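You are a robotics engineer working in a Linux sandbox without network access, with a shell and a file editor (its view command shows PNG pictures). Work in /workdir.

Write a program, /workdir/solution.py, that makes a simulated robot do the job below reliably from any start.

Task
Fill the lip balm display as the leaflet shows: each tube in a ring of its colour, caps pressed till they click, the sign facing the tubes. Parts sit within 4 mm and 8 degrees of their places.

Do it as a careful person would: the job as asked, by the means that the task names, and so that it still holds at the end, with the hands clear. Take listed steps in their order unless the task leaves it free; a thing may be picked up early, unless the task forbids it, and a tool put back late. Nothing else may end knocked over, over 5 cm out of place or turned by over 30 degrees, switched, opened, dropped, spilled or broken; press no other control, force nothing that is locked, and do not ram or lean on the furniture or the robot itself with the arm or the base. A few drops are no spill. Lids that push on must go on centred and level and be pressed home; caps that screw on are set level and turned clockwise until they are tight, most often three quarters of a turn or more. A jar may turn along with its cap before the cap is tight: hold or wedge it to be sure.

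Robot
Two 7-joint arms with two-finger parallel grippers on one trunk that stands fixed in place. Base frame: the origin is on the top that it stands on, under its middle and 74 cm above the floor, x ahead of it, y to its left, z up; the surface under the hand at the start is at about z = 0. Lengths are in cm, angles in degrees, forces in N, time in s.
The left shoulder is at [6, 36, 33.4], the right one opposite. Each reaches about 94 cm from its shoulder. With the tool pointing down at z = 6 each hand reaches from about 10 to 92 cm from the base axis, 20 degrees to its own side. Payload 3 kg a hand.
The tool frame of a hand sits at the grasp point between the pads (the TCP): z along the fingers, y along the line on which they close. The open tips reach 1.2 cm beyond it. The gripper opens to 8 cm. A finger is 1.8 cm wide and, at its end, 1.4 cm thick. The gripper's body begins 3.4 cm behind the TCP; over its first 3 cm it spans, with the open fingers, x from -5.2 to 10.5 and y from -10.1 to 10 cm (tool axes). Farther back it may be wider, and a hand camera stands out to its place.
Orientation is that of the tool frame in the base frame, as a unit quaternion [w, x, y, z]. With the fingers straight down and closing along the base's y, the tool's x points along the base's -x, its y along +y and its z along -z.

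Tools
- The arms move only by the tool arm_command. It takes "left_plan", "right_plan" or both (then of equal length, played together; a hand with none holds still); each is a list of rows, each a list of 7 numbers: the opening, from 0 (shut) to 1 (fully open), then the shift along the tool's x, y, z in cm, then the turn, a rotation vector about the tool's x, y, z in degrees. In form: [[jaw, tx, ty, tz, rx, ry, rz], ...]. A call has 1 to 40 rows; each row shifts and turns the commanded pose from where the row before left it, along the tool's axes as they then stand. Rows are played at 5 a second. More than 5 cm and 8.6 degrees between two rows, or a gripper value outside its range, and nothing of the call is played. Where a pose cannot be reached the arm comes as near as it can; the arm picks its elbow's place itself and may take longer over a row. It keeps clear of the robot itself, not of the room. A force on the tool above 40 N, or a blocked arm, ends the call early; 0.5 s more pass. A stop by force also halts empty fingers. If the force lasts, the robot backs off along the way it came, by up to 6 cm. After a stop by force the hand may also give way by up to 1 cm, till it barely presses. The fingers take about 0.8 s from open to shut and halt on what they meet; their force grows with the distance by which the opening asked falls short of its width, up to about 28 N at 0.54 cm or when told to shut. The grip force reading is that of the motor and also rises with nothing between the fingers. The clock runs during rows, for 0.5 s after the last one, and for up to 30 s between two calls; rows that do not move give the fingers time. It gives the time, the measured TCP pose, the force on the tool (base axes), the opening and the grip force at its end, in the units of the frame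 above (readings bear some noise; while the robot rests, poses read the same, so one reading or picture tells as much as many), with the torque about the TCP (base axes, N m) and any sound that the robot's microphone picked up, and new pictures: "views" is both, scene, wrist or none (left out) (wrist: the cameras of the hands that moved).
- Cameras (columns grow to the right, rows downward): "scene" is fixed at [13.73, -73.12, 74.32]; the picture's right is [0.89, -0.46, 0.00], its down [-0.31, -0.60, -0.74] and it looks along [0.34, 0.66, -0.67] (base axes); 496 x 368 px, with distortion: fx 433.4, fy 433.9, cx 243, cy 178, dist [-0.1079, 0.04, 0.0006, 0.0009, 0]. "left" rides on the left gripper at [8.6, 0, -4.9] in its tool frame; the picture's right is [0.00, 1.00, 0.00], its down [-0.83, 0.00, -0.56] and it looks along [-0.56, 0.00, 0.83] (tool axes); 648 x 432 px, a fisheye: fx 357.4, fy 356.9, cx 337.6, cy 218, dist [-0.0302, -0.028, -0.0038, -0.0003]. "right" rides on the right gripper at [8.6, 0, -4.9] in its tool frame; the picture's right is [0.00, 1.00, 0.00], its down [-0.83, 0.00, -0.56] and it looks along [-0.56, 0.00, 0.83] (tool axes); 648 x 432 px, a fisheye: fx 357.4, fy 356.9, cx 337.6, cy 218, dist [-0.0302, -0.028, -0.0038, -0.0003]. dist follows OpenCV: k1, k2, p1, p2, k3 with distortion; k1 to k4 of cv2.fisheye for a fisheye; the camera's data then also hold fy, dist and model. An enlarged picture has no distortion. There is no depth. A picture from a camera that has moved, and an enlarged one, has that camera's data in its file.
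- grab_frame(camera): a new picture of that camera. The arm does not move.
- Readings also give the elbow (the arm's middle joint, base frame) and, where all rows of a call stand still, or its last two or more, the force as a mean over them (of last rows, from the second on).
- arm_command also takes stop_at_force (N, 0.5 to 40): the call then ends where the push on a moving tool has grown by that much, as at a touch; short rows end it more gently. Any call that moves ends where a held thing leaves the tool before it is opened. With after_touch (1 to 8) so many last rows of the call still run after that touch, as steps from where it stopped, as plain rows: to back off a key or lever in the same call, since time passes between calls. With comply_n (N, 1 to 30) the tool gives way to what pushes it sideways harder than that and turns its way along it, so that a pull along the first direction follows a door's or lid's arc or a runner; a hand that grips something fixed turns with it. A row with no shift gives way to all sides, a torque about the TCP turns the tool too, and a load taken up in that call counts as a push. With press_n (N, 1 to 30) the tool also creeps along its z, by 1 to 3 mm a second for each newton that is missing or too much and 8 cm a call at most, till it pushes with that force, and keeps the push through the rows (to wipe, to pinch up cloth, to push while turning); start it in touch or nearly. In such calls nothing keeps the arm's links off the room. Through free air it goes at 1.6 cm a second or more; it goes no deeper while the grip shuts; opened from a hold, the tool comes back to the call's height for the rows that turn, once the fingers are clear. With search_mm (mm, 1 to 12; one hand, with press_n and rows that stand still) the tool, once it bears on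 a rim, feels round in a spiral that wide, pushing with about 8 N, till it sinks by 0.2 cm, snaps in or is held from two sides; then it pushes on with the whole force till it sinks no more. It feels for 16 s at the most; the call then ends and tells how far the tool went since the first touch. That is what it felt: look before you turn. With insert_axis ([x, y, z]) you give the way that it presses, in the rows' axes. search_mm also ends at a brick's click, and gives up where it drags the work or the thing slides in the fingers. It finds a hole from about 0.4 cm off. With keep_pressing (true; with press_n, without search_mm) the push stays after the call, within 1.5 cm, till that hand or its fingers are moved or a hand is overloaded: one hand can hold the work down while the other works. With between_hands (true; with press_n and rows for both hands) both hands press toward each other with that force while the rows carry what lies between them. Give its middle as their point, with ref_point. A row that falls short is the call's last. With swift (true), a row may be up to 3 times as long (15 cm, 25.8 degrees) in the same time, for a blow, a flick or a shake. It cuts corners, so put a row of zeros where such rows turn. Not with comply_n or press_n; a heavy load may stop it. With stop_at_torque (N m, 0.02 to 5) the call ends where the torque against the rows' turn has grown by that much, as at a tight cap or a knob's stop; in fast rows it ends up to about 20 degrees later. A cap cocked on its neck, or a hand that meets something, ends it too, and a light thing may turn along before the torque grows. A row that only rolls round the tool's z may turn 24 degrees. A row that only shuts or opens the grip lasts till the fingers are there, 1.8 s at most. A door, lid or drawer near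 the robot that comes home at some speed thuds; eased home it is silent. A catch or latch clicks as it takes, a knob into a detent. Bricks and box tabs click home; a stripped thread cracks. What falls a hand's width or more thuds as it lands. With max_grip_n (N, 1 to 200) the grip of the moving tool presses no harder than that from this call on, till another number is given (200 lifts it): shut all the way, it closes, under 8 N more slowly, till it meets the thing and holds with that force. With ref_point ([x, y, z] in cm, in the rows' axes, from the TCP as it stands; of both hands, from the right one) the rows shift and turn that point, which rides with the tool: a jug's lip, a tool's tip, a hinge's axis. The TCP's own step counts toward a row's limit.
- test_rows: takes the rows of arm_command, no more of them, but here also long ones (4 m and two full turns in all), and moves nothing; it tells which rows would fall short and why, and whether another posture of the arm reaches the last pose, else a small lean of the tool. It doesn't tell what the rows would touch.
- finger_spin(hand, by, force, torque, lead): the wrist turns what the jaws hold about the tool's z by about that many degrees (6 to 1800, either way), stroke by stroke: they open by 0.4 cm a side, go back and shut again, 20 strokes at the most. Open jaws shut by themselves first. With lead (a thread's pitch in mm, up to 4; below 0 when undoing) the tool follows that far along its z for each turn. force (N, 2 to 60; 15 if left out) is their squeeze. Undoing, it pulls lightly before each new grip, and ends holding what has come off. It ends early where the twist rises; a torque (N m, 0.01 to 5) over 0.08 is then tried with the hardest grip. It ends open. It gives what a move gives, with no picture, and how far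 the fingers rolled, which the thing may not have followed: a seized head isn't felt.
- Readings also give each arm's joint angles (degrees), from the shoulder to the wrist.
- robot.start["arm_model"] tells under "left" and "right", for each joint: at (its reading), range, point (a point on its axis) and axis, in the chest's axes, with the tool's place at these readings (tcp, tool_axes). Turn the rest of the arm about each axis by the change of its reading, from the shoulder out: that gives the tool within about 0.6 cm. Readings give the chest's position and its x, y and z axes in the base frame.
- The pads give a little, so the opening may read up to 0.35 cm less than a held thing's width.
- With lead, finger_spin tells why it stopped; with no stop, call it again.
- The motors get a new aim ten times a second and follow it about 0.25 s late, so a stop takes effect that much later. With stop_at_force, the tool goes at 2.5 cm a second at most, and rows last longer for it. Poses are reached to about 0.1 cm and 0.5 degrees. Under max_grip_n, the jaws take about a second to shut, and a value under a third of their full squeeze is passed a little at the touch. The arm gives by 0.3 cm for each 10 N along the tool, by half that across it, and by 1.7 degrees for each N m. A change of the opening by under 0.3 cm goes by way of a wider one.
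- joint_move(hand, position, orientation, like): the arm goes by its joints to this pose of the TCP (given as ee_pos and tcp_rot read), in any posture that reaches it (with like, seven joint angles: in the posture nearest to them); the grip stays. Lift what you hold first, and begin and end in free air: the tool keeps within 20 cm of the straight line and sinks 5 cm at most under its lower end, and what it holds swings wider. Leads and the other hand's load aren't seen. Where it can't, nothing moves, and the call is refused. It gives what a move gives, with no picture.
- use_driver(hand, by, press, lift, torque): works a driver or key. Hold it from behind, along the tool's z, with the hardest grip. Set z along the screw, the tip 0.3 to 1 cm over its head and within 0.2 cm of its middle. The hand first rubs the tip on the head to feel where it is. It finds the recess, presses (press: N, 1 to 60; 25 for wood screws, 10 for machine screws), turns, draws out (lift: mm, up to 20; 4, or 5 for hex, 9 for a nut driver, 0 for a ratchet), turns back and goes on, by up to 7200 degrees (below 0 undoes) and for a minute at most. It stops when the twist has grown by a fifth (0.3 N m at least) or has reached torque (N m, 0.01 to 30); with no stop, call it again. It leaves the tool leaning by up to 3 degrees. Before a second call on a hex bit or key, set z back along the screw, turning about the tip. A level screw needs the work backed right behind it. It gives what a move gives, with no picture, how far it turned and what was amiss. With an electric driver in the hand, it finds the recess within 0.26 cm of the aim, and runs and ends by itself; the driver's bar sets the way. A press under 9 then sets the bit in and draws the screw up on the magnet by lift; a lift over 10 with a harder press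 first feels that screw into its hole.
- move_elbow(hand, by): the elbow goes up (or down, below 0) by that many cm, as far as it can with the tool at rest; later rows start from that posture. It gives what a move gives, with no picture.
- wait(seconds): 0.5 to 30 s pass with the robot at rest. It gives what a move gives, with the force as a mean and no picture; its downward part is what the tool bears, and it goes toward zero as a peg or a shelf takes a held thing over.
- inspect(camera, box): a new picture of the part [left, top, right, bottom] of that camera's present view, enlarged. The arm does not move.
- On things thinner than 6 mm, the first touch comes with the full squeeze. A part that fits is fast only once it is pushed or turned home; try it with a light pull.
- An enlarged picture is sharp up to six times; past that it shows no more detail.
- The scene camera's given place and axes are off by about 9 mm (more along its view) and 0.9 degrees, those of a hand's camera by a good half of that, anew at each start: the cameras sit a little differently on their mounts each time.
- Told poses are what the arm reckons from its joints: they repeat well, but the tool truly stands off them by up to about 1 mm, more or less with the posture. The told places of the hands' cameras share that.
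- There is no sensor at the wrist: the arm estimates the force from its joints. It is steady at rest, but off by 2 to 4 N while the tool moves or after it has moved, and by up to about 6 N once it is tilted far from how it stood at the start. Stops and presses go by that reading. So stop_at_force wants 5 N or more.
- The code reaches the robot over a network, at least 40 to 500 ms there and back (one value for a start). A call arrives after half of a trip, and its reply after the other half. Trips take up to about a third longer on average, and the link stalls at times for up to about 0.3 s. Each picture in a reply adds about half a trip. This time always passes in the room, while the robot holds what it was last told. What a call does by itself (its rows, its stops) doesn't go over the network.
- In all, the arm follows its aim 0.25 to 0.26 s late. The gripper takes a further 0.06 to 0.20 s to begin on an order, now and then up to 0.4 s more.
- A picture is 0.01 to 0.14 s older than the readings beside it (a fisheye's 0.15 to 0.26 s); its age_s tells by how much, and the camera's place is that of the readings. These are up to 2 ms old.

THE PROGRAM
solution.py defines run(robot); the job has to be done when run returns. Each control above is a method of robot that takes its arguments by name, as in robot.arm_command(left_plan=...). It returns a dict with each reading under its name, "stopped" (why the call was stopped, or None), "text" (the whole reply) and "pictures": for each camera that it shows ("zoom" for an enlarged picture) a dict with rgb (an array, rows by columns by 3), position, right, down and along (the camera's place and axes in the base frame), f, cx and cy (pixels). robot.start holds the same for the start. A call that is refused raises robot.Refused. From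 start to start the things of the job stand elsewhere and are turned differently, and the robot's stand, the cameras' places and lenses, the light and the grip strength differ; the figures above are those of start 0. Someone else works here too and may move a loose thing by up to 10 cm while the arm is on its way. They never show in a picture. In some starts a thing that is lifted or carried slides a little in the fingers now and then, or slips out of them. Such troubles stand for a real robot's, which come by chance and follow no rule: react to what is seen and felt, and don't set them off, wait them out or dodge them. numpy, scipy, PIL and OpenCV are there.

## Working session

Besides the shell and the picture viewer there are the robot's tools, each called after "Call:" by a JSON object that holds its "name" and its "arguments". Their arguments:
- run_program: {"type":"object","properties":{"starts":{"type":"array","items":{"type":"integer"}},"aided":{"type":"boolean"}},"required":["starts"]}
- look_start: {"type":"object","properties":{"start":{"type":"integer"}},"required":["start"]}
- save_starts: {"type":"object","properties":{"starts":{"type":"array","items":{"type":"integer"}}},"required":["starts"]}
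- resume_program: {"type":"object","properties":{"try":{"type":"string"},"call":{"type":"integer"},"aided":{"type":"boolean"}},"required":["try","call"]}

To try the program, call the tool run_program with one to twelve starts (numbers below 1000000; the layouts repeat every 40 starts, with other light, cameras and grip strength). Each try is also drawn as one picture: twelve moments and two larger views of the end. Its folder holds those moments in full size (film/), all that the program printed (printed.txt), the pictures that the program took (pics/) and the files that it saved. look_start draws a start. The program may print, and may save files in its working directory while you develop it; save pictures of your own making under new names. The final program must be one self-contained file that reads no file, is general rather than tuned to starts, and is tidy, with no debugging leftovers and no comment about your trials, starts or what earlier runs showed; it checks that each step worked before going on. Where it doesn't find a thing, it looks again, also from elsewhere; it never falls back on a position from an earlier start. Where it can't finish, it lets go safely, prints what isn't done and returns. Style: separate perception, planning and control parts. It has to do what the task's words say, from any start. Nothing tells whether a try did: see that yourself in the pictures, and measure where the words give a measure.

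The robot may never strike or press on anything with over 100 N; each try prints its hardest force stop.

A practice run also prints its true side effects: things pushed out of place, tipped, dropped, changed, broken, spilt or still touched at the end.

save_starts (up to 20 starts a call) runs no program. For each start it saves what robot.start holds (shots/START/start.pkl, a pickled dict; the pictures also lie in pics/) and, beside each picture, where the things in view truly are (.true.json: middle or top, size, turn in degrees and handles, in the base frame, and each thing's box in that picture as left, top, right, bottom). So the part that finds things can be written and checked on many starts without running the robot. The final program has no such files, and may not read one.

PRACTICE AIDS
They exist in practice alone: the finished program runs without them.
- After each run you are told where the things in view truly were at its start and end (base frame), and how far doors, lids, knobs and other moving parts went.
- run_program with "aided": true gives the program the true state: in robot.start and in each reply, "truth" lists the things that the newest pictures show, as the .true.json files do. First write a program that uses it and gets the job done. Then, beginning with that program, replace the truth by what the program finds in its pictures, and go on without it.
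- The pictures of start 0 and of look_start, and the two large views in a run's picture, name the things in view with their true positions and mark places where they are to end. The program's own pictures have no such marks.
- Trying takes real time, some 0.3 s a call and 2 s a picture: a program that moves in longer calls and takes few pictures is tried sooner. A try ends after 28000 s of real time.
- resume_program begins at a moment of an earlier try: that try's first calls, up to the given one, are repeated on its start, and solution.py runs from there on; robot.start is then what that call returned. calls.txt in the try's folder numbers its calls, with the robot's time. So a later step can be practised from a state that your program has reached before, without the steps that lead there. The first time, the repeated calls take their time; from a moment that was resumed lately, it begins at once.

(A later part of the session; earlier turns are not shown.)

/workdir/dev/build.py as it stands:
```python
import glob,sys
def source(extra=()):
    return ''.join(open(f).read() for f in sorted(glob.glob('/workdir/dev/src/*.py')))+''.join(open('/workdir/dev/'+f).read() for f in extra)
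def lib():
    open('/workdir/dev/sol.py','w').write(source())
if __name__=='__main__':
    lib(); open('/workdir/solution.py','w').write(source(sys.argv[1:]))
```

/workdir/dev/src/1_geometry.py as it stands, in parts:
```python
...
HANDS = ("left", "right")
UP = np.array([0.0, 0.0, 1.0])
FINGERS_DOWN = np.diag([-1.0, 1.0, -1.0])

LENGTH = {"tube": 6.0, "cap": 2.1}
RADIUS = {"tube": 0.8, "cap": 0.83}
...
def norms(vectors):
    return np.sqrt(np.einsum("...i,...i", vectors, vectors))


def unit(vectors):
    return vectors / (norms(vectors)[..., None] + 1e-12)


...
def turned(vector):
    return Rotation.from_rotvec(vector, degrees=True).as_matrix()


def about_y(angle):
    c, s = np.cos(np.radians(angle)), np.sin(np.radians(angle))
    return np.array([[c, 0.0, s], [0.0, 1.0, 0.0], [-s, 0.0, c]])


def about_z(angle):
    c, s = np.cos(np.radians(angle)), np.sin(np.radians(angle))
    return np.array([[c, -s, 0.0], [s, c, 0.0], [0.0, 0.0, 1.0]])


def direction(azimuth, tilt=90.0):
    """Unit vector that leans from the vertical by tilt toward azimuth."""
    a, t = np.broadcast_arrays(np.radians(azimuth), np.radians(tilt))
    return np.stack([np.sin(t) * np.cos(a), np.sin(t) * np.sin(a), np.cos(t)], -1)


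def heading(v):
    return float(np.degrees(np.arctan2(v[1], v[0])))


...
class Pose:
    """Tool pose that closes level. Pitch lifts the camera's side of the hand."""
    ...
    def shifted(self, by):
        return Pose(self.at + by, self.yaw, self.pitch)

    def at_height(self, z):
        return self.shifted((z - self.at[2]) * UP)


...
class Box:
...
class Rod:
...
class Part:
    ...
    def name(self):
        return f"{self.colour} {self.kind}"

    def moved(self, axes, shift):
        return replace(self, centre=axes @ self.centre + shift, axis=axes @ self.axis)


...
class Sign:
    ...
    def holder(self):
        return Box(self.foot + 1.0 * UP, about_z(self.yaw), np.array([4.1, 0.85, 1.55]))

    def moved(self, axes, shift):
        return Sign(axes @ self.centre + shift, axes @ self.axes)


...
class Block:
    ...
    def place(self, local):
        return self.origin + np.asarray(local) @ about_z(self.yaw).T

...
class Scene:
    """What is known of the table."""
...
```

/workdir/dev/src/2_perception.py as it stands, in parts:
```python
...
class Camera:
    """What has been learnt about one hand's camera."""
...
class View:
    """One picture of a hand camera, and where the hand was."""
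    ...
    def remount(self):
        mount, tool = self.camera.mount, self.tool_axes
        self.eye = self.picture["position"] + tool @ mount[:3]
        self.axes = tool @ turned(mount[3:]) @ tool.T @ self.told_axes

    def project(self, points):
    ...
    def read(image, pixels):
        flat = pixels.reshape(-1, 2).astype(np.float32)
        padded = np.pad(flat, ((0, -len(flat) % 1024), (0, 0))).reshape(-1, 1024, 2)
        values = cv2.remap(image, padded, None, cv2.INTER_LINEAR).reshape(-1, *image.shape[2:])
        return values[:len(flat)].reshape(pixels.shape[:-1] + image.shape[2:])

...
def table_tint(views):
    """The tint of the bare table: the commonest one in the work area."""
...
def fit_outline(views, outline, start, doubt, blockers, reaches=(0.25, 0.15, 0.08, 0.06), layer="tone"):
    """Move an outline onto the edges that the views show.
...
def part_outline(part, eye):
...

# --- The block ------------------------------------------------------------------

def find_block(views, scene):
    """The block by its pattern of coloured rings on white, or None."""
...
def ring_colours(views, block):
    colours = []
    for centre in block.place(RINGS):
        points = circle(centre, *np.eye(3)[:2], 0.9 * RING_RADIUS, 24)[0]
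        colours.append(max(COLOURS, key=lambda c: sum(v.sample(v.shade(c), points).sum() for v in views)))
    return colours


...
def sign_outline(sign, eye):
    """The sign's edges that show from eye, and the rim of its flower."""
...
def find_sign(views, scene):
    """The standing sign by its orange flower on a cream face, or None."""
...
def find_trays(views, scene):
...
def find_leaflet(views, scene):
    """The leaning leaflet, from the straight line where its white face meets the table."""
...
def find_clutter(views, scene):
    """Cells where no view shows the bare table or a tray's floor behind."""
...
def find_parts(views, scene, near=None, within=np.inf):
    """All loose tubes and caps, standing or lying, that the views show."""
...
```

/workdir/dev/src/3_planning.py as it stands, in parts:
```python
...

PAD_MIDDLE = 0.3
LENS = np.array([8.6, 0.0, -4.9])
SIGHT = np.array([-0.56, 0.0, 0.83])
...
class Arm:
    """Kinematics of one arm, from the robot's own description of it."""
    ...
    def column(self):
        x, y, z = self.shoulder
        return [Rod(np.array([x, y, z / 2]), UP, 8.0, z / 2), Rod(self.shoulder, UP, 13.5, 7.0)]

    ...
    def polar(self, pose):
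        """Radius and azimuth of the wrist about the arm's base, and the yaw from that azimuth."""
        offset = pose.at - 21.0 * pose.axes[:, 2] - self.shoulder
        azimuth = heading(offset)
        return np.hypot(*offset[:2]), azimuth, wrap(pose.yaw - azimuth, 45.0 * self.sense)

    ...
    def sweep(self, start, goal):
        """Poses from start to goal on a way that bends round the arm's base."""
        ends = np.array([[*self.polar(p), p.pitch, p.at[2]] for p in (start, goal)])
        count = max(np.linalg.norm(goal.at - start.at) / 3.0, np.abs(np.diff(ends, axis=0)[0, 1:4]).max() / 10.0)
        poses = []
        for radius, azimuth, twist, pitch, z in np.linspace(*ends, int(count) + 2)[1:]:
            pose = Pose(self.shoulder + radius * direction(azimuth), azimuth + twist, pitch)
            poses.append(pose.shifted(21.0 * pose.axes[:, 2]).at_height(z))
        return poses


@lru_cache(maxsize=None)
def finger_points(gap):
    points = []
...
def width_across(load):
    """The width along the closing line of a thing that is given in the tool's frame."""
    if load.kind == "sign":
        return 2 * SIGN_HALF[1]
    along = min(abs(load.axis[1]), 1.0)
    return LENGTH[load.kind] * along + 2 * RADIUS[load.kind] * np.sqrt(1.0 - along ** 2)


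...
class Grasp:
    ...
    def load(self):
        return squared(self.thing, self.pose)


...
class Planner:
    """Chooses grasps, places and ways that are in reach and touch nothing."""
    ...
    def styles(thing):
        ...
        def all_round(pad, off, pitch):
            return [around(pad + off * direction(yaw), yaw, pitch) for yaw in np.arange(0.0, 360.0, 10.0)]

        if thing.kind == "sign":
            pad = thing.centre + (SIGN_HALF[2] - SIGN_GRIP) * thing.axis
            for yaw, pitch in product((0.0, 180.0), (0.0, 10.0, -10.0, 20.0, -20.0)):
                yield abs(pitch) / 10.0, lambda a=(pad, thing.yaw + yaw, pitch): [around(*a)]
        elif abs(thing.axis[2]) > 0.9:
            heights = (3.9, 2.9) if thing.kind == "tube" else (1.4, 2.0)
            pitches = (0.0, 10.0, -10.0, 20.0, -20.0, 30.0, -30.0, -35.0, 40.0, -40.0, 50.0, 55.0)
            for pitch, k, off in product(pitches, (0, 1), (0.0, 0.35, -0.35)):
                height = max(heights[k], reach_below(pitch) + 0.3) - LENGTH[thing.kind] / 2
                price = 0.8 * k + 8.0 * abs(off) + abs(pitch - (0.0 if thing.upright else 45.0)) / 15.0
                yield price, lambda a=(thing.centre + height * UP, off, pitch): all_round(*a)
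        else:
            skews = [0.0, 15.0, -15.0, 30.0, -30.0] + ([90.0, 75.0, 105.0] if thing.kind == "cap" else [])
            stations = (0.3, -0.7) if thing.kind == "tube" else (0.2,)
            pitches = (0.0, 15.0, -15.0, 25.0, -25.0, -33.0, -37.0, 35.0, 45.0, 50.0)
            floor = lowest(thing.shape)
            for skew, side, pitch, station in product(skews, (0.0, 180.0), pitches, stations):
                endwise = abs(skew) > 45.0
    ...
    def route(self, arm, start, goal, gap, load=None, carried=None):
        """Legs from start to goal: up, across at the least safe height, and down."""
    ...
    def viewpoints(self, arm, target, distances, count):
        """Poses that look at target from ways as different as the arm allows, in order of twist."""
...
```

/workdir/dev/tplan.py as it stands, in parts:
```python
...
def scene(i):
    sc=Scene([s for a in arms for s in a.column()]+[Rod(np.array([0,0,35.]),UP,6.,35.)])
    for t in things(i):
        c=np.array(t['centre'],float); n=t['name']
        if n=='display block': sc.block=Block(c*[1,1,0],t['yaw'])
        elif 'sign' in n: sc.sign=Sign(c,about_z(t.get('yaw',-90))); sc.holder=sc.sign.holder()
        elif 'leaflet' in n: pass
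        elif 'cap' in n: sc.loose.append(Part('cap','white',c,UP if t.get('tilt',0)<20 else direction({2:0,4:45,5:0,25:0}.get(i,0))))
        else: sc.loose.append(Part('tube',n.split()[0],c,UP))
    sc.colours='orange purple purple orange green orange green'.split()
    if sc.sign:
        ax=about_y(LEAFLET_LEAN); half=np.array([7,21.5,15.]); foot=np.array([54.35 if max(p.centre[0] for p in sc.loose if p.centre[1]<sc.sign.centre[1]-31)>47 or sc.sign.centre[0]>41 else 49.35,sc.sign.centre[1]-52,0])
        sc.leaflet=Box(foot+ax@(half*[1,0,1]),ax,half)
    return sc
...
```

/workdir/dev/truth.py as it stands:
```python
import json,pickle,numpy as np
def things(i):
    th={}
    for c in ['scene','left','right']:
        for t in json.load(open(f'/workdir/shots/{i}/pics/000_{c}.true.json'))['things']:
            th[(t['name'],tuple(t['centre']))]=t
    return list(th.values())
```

View /workdir/dev/v.png

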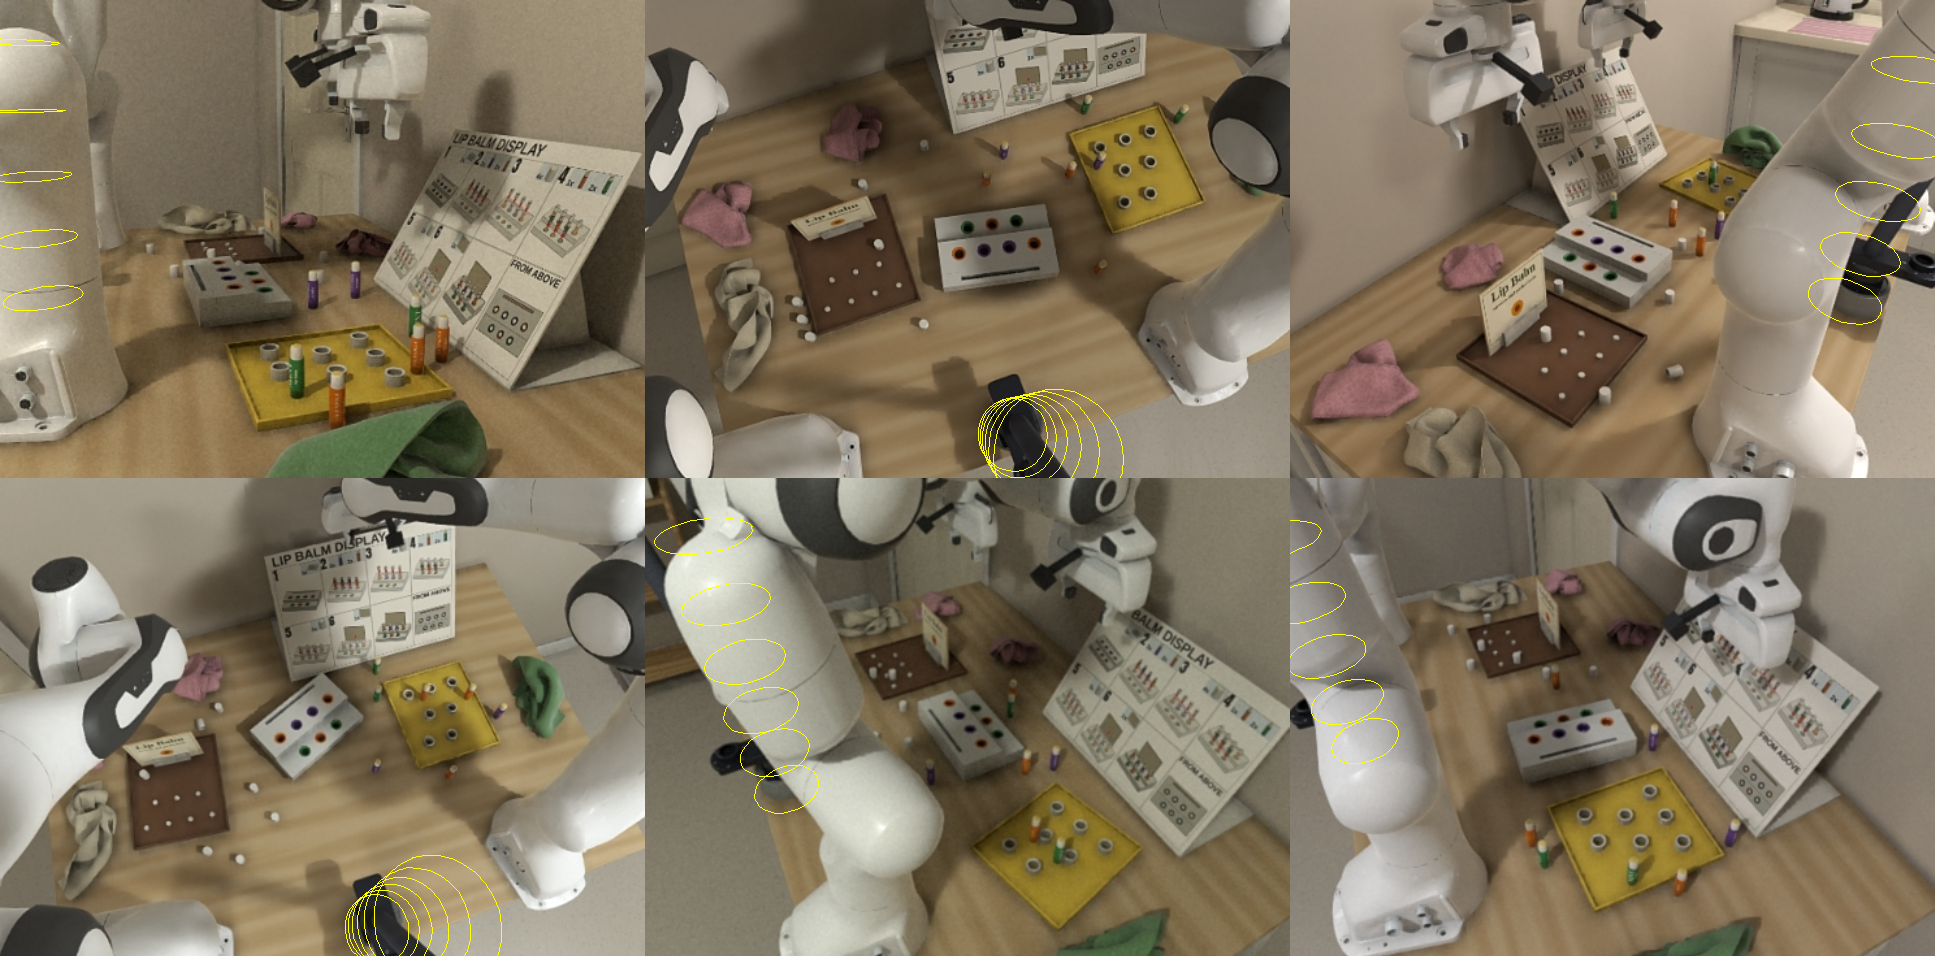

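```bash
cd /workdir/dev; python - <<'E'
s=open('src/3_planning.py').read()
def sub(a,b):
    global s
    assert a in s,a
    s=s.replace(a,b)
sub("Rod(self.shoulder, UP, 13.5, 7.0)]","Rod(self.shoulder, UP, 10.0, 7.0)]")
sub('''@lru_cache(maxsize=None)
def finger_points''','''def robot_shapes(arms):
    """The arms' columns, and the stand between them."""
    stand = [Rod(2.5 * UP, UP, 5.5, 2.5), Rod(35.0 * UP, UP, 3.0, 35.0),
             Box(np.array([1.5, 0.0, 6.0]), np.eye(3), np.array([7.5, 3.0, 6.0]))]
    return stand + [shape for arm in arms for shape in arm.column()]


@lru_cache(maxsize=None)
def finger_points''')
sub('''        count = max(np.linalg.norm(goal.at - start.at) / 3.0, np.abs(np.diff(ends, axis=0)[0, 1:4]).max() / 10.0)
''','''        change = ends[1] - ends[0]
        count = max(norms(goal.at - start.at) / 3.3, np.hypot(change[1] + change[2], change[3]) / 8.0)
''')
sub('''heights = (3.9, 2.9) if thing.kind == "tube" else (1.4, 2.0)''','''heights = (3.9, 4.35, 2.9) if thing.kind == "tube" else (1.4, 2.0)''')
sub("product(pitches, (0, 1), (0.0, 0.35, -0.35))","product(pitches, range(len(heights)), (0.0, 0.35, -0.35))")
sub("price = 0.8 * k +","price = 0.6 * k +")
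open('src/3_planning.py','w').write(s)
s=open('tplan.py').read()
sub("[s for a in arms for s in a.column()]+[Rod(np.array([0,0,35.]),UP,6.,35.)]","robot_shapes(arms)")
open('tplan.py','w').write(s)
s=open('src/2_perception.py').read()
sub('''# --- The block ---''','''def measure_part(views, part, blockers, doubt):
    """Refine a loose or seated part; doubt is for x, y, z, its turn and its lean."""
    def at(values):
        axes = turned(values[3] * UP) @ turned(values[4] * unit(np.cross(UP, part.axis) + [1e-6, 0, 0]))
        return replace(part, centre=values[:3], axis=axes @ part.axis)

    fit = fit_outline(views, lambda values, view: part_outline(at(values), view.eye),
                      [*part.centre, 0.0, 0.0], doubt, blockers)
    return at(fit.values), fit.support


def shifted_load(load, values):
    """A held thing after a shift in the tool's frame and a turn about the closing line."""
    turn = about_y(values[3])
    return load.moved(turn, values[:3] + PAD_MIDDLE * (UP - turn @ UP))


def held_outline(load, view):
    thing = load.moved(view.tool_axes, view.tool_at)
    return sign_outline(thing, view.eye) if thing.kind == "sign" else part_outline(thing, view.eye)


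def measure_load(views, load, doubt):
    """Refine how a thing lies between the pads."""
    fit = fit_outline(views, lambda values, view: held_outline(shifted_load(load, values), view),
                      np.zeros(4), doubt, [])
    return shifted_load(load, fit.values), fit.support


# --- The block ---''')
open('src/2_perception.py','w').write(s)
s=open('src/3_planning.py').read(); sub("PAD_MIDDLE = 0.3\n",""); open('src/3_planning.py','w').write(s)
s=open('src/1_geometry.py').read(); sub("FINGERS_DOWN = np.diag([-1.0, 1.0, -1.0])\n","FINGERS_DOWN = np.diag([-1.0, 1.0, -1.0])\nPAD_MIDDLE = 0.3\n"); open('src/1_geometry.py','w').write(s)
E
cat > src/4_control.py <<'E'


# =============================================================================
# Control
# =============================================================================

class Trouble(Exception):
    """A step did not go as planned."""


class Hand:
    """Moves one arm and takes its camera's pictures."""

    def __init__(self, robot, name):
        self.robot, self.name = robot, name
        self.arm = Arm(name, robot.start["arm_model"][name], np.array(robot.start["chest position"]))
        self.camera = Camera()
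        self.reading = robot.start
        self.opening = 8.0
        self.load = None
        self.parked = False
        self.first_view = self.view(robot.start["pictures"][name])

    @property
    def at(self):
        return np.array(self.reading[f"{self.name}_ee_pos"])

    @property
    def axes(self):
        w, x, y, z = self.reading[f"{self.name}_tcp_rot"]
        return Rotation.from_quat([x, y, z, w]).as_matrix()

    @property
    def gap(self):
        return self.reading[f"{self.name}_finger_gap"]

    @property
    def force(self):
        return np.array(self.reading[f"{self.name}_ft_force"])

    @property
    def joints(self):
        return np.array(self.reading[f"{self.name}_joint angles"])

    @property
    def pose(self):
        yaw = heading(self.axes[:, 1]) - 90.0
        fingers = self.axes[:, 2] @ about_z(yaw)
        return Pose(self.at, yaw, float(np.degrees(np.arctan2(-fingers[0], -fingers[2]))))

    def rows(self, poses, step, turn=8.3):
        """Rows from where the tool is through the poses."""
        rows, at, axes = [], self.at, self.axes
        for pose in poses:
            spin = Rotation.from_matrix(axes.T @ pose.axes).as_rotvec(degrees=True)
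            count = int(max(norms(pose.at - at) / step, norms(spin) / turn)) + 1
            for _ in range(count):
                rows.append([self.opening / 8.0, *((pose.at - at) @ axes / count), *(spin / count)])
                axes = axes @ turned(spin / count)
            at = pose.at
        return [[float(value) for value in row] for row in rows]

    def still(self, count):
        return [[self.opening / 8.0, 0.0, 0.0, 0.0, 0.0, 0.0, 0.0]] * count

    def play(self, rows, **options):
        """Play rows. Gives the reason if they were stopped."""
        self.parked = False
        for first in range(0, len(rows), 40):
            self.reading = self.robot.arm_command(**{f"{self.name}_plan": rows[first:first + 40]},
                                                  views="none", **options)
            if self.reading["stopped"]:
                break
        return self.reading["stopped"]

    def move(self, *poses, step=4.6, **options):
        return self.play(self.rows(poses, step), **options)

    def go(self, *poses, step=4.6):
        """Move through free air, and make sure that the tool got there."""
        stopped = self.move(*poses, step=step)
        if self.load is not None and self.gap < width_across(self.load) * 0.5:
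            self.load = None
            raise Trouble("the part slipped from the fingers")
        if stopped:
            raise Trouble(f"the {self.name} arm was stopped: {stopped}")
        if norms(self.at - poses[-1].at) > 0.8:
            raise Trouble(f"the {self.name} arm fell short")

    def set_opening(self, opening):
        self.opening = float(np.clip(opening, 0.0, 8.0))
        self.play(self.still(2))

    def reaches(self, poses):
        rows = self.rows(poses, 60.0, 100.0)
        return "every row is in reach" in self.robot.test_rows(**{f"{self.name}_plan": rows})["text"]

    def view(self, picture):
        return View(picture, self.camera, self.at, self.axes, self.gap)

    def look(self, target=None, radius=None):
        """The whole picture, or an enlarged one of radius round target, once the arm is at rest."""
        self.play(self.still(1))
        if target is None:
            return self.view(self.robot.grab_frame(camera=self.name)["pictures"][self.name])
        first = self.first_view
        local = (target - self.at) @ self.axes
        middle = first.project(first.tool_at + first.tool_axes @ local)
        half = int(np.clip(first.focal[0] * radius / norms(local - LENS), 54, 214))
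        column, row = np.clip(middle, half, np.array(first.size[::-1]) - half).astype(int)
        box = [int(v) for v in (column - half, row - half, column + half, row + half)]
        return self.view(self.robot.inspect(camera=self.name, box=box)["pictures"]["zoom"])


class Job:
    """Does the steps of the leaflet in order, and checks each of them."""
    SURVEY = [(52.0, 42.0), (38.0, 42.0), (24.0, 42.0), (24.0, 14.0), (38.0, 14.0), (52.0, 14.0)]

    def __init__(self, robot):
        self.hands = {name: Hand(robot, name) for name in HANDS}
        arms = [hand.arm for hand in self.hands.values()]
        self.scene = Scene(robot_shapes(arms))
        self.planner = Planner(arms, self.scene)

    # --- Getting about ---

    def travel(self, hand, goal, carried=None):
        legs = self.planner.route(hand.arm, hand.pose, goal, max(hand.opening, hand.gap), hand.load, carried)
        if legs is None:
            raise Trouble("there is no free way")
        for leg in legs:
            if len(leg) > 1 or norms(leg[0].at - hand.at) > 0.3:
                hand.go(*leg)

    def fly(self, hand, goal):
        """Go to a pose high over the table, where nothing stands."""
        if hand.at[2] < 28.0:
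            self.travel(hand, self.lifted(hand))
        hand.go(*hand.arm.sweep(hand.pose, goal))

    @staticmethod
    def lifted(hand):
        """A pose high up near the hand's own, where the arm has room."""
        radius, azimuth, twist = hand.arm.polar(hand.pose)
        at = hand.arm.shoulder + np.clip(radius, 40.0, 62.0) * direction(azimuth)
        return Pose(at, azimuth + twist).at_height(30.0)

    def park(self, hand):
        if not hand.parked:
            side = np.sign(hand.arm.shoulder[1])
            self.fly(hand, Pose(hand.arm.shoulder + 40.0 * direction(50.0 * side), 50.0 * side).at_height(32.0))
            hand.parked = True

    def take_turn(self, hand):
        for other in self.hands.values():
            if other is not hand:
                self.park(other)

    # --- Looking ---

    def survey_views(self):
        views = []
        for hand in sorted(self.hands.values(), key=lambda h: h.parked):
            self.take_turn(hand)
            side = np.sign(hand.arm.shoulder[1])
            for x, y in self.SURVEY[::1 if hand.parked else -1]:
                pose = Pose(np.array([x, y * side, 38.0]), 0.0, 30.0)
                self.fly(hand, pose.shifted(-pose.axes @ LENS))
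                views.append(hand.look())
        return views

    def calibrate(self, hand):
        self.take_turn(hand)
        middle, views = self.scene.block.place([0.0, -1.0, 3.8]), []
        for pose in self.planner.viewpoints(hand.arm, middle, (21.0, 26.0), 4):
            self.travel(hand, pose)
            views.append(hand.look(middle, 10.0))
        self.scene.block, support = calibrate(hand.camera, views, self.scene.block)
        return support

    def read_table(self, views):
        scene = self.scene
        for view in views:
            view.remount()
        scene.colours = ring_colours(views, scene.block)
        scene.sign = find_sign(views, scene)
        scene.holder = scene.sign.holder() if scene.sign else None
        scene.leaflet = None
        scene.leaflet = find_leaflet(views, scene)
        scene.trays = find_trays(views, scene)
        scene.loose = find_parts(views, scene)
        scene.clutter = find_clutter(views, scene)

    def get_to_know(self):
        views = self.survey_views()
        for hand in self.hands.values():
            hand.camera.table_tint = table_tint([view for view in views if view.camera is hand.camera])
        self.scene.block = find_block(views, self.scene)
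        self.scene.leaflet = find_leaflet(views, self.scene)
        for hand in sorted(self.hands.values(), key=lambda h: h.parked):
            self.calibrate(hand)
        return views
E
cat > rec.py <<'E'


# ---- development harness ----
import pickle as _pk, time as _tm, traceback as _tb
np.set_printoptions(precision=2, suppress=True, linewidth=200)
_log = open('log.txt', 'w')
def log(*a):
    print(*a, file=_log, flush=True)
class Recorder:
    def __init__(s, robot):
        s.r = robot; s.start = robot.start; s.Refused = robot.Refused; s.n = 0; s.last = robot.start; s.k = 0
        _pk.dump(robot.start, open('start.pkl', 'wb'))
    def __getattr__(s, name):
        def call(**kw):
            rep = getattr(s.r, name)(**kw); s.k += 1
            if 'left_ee_pos' in rep: s.last = rep
            if rep.get('pictures'):
                _pk.dump(dict(s.last, pictures=rep['pictures'], truth=rep.get('truth'), kw=kw), open(f'p{s.n:03d}.pkl', 'wb'))
                log(f'  #{s.k} picture p{s.n:03d}', kw); s.n += 1
            elif name == 'test_rows':
                if 'every row' not in rep['text']: log(f'  #{s.k} test', rep['text'][:400])
            else:
                h = 'left' if 'left_plan' in kw or kw.get('hand') == 'left' else 'right'
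                rows = kw.get(h + '_plan', [])
                extra = [l for l in rep['text'].split('\n') if not l.startswith(('left_', 'right_', 't:', 'chest'))]
                if len(rows) != 1 or any(rows[0][1:]) or extra:
                    log(f'  #{s.k} t{rep["t"]:.0f}', name[:3], h[0], len(rows), {k: v for k, v in kw.items() if 'plan' not in k and k != 'views'} or '',
                        rep[h + '_ee_pos'], 'F', rep[h + '_ft_force'], 'g', rep[h + '_finger_gap'], 'q', [round(q) for q in rep[h + '_joint angles']], *extra)
            return rep
        return call
E
cat > x1.py <<'E'
def run(robot):
    job = Job(Recorder(robot))
    try: job.get_to_know()
    except Exception: log(_tb.format_exc()); print(_tb.format_exc()[-600:])
    for h in job.hands.values(): print(h.name, h.camera.mount)
E
python build.py rec.py x1.py; export OMP_NUM_THREADS=1; timeout 300 python tplan.py 9 11 13 24
```

```text
442 1941
9 [l[ 20.6 -34.5]p-30>-30 c2.1] [l[ 32. -35.]p0>0 c0.3] [l[ 40. -20.]p0>0 c0.0] [l[ 40. -20.]p0>0 c0.0] Sr0c0.7 7s
11 Sl0c2.0 3s
13 l5 r5 [r[16.  31.3]p-35>-35 c3.0] Sr0c1.2 6s
24 l5 l5 Sr0c0.3 9s
{0.0: 32, 10.0: 7, -10.0: 3, -20.0: 5, 20.0: 2, -30.0: 1, 30.0: 2}
```

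Call:
{"name": "run_program", "arguments": {"starts": [4], "aided": true}}

```text
start 4: the program ran to its end; ended at 103 s after 64 calls; force stops 0; side effects: none; picture: runs/010_start4/film.png
truly, at the start (base frame, cm): display block middle [41.8, 16.8, 2.3], turned 177.0 degrees; orange lip balm middle [20.3, -1.1, 3.0], turned -13.0 degrees; purple lip balm middle [19.2, 5.2, 3.0], turned 22.0 degrees; purple lip balm middle [28.1, -4.3, 3.0], turned -14.0 degrees; orange lip balm middle [28.7, 3.1, 3.0], turned 4.0 degrees; green lip balm middle [50.0, 1.0, 3.0], turned 69.0 degrees; orange lip balm middle [38.0, -3.2, 3.0], turned -52.0 degrees; green lip balm middle [38.5, -23.9, 3.5], turned -127.0 degrees; lip balm sign middle [43.5, 38.5, 6.5], turned -90.0 degrees; lip balm cap middle [27.2, 18.4, 1.1], turned 130.0 degrees; lip balm cap middle [24.5, 42.1, 1.1], turned -110.0 degrees; lip balm cap middle [18.6, 32.6, 0.8], turned 145.0 degrees; lip balm cap middle [52.0, 31.6, 1.1], turned -85.0 degrees; lip balm cap middle [44.6, 26.8, 1.1], turned -107.0 degrees; lip balm cap middle [38.7, 37.6, 1.6], turned 104.0 degrees; lip balm cap middle [32.6, 3.2, 1.1], turned 169.0 degrees
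truly, at the end (base frame, cm): display block middle [41.8, 16.8, 2.3], turned 177.0 degrees; orange lip balm middle [20.3, -1.1, 3.0], turned -13.0 degrees; purple lip balm middle [19.2, 5.2, 3.0], turned 22.0 degrees; purple lip balm middle [28.1, -4.3, 3.0], turned -14.0 degrees; orange lip balm middle [28.7, 3.1, 3.0], turned 4.0 degrees; green lip balm middle [50.0, 1.0, 3.0], turned 69.0 degrees; orange lip balm middle [38.0, -3.2, 3.0], turned -52.0 degrees; green lip balm middle [38.5, -23.9, 3.5], turned -127.0 degrees; lip balm sign middle [43.5, 38.5, 6.5], turned -90.0 degrees; lip balm cap middle [27.2, 18.4, 1.1], turned 130.0 degrees; lip balm cap middle [24.5, 42.1, 1.1], turned -110.0 degrees; lip balm cap middle [18.6, 32.6, 0.8], turned 145.0 degrees; lip balm cap middle [52.0, 31.6, 1.1], turned -85.0 degrees; lip balm cap middle [44.6, 26.8, 1.1], turned -107.0 degrees; lip balm cap middle [38.7, 37.6, 1.6], turned 104.0 degrees; lip balm cap middle [32.6, 3.2, 1.1], turned 169.0 degrees
left [ 0.31  0.08  0.22 -0.08  0.09 -0.56]
right [ 0.58 -0.   -0.9  -0.37 -0.08 -0.23]
```

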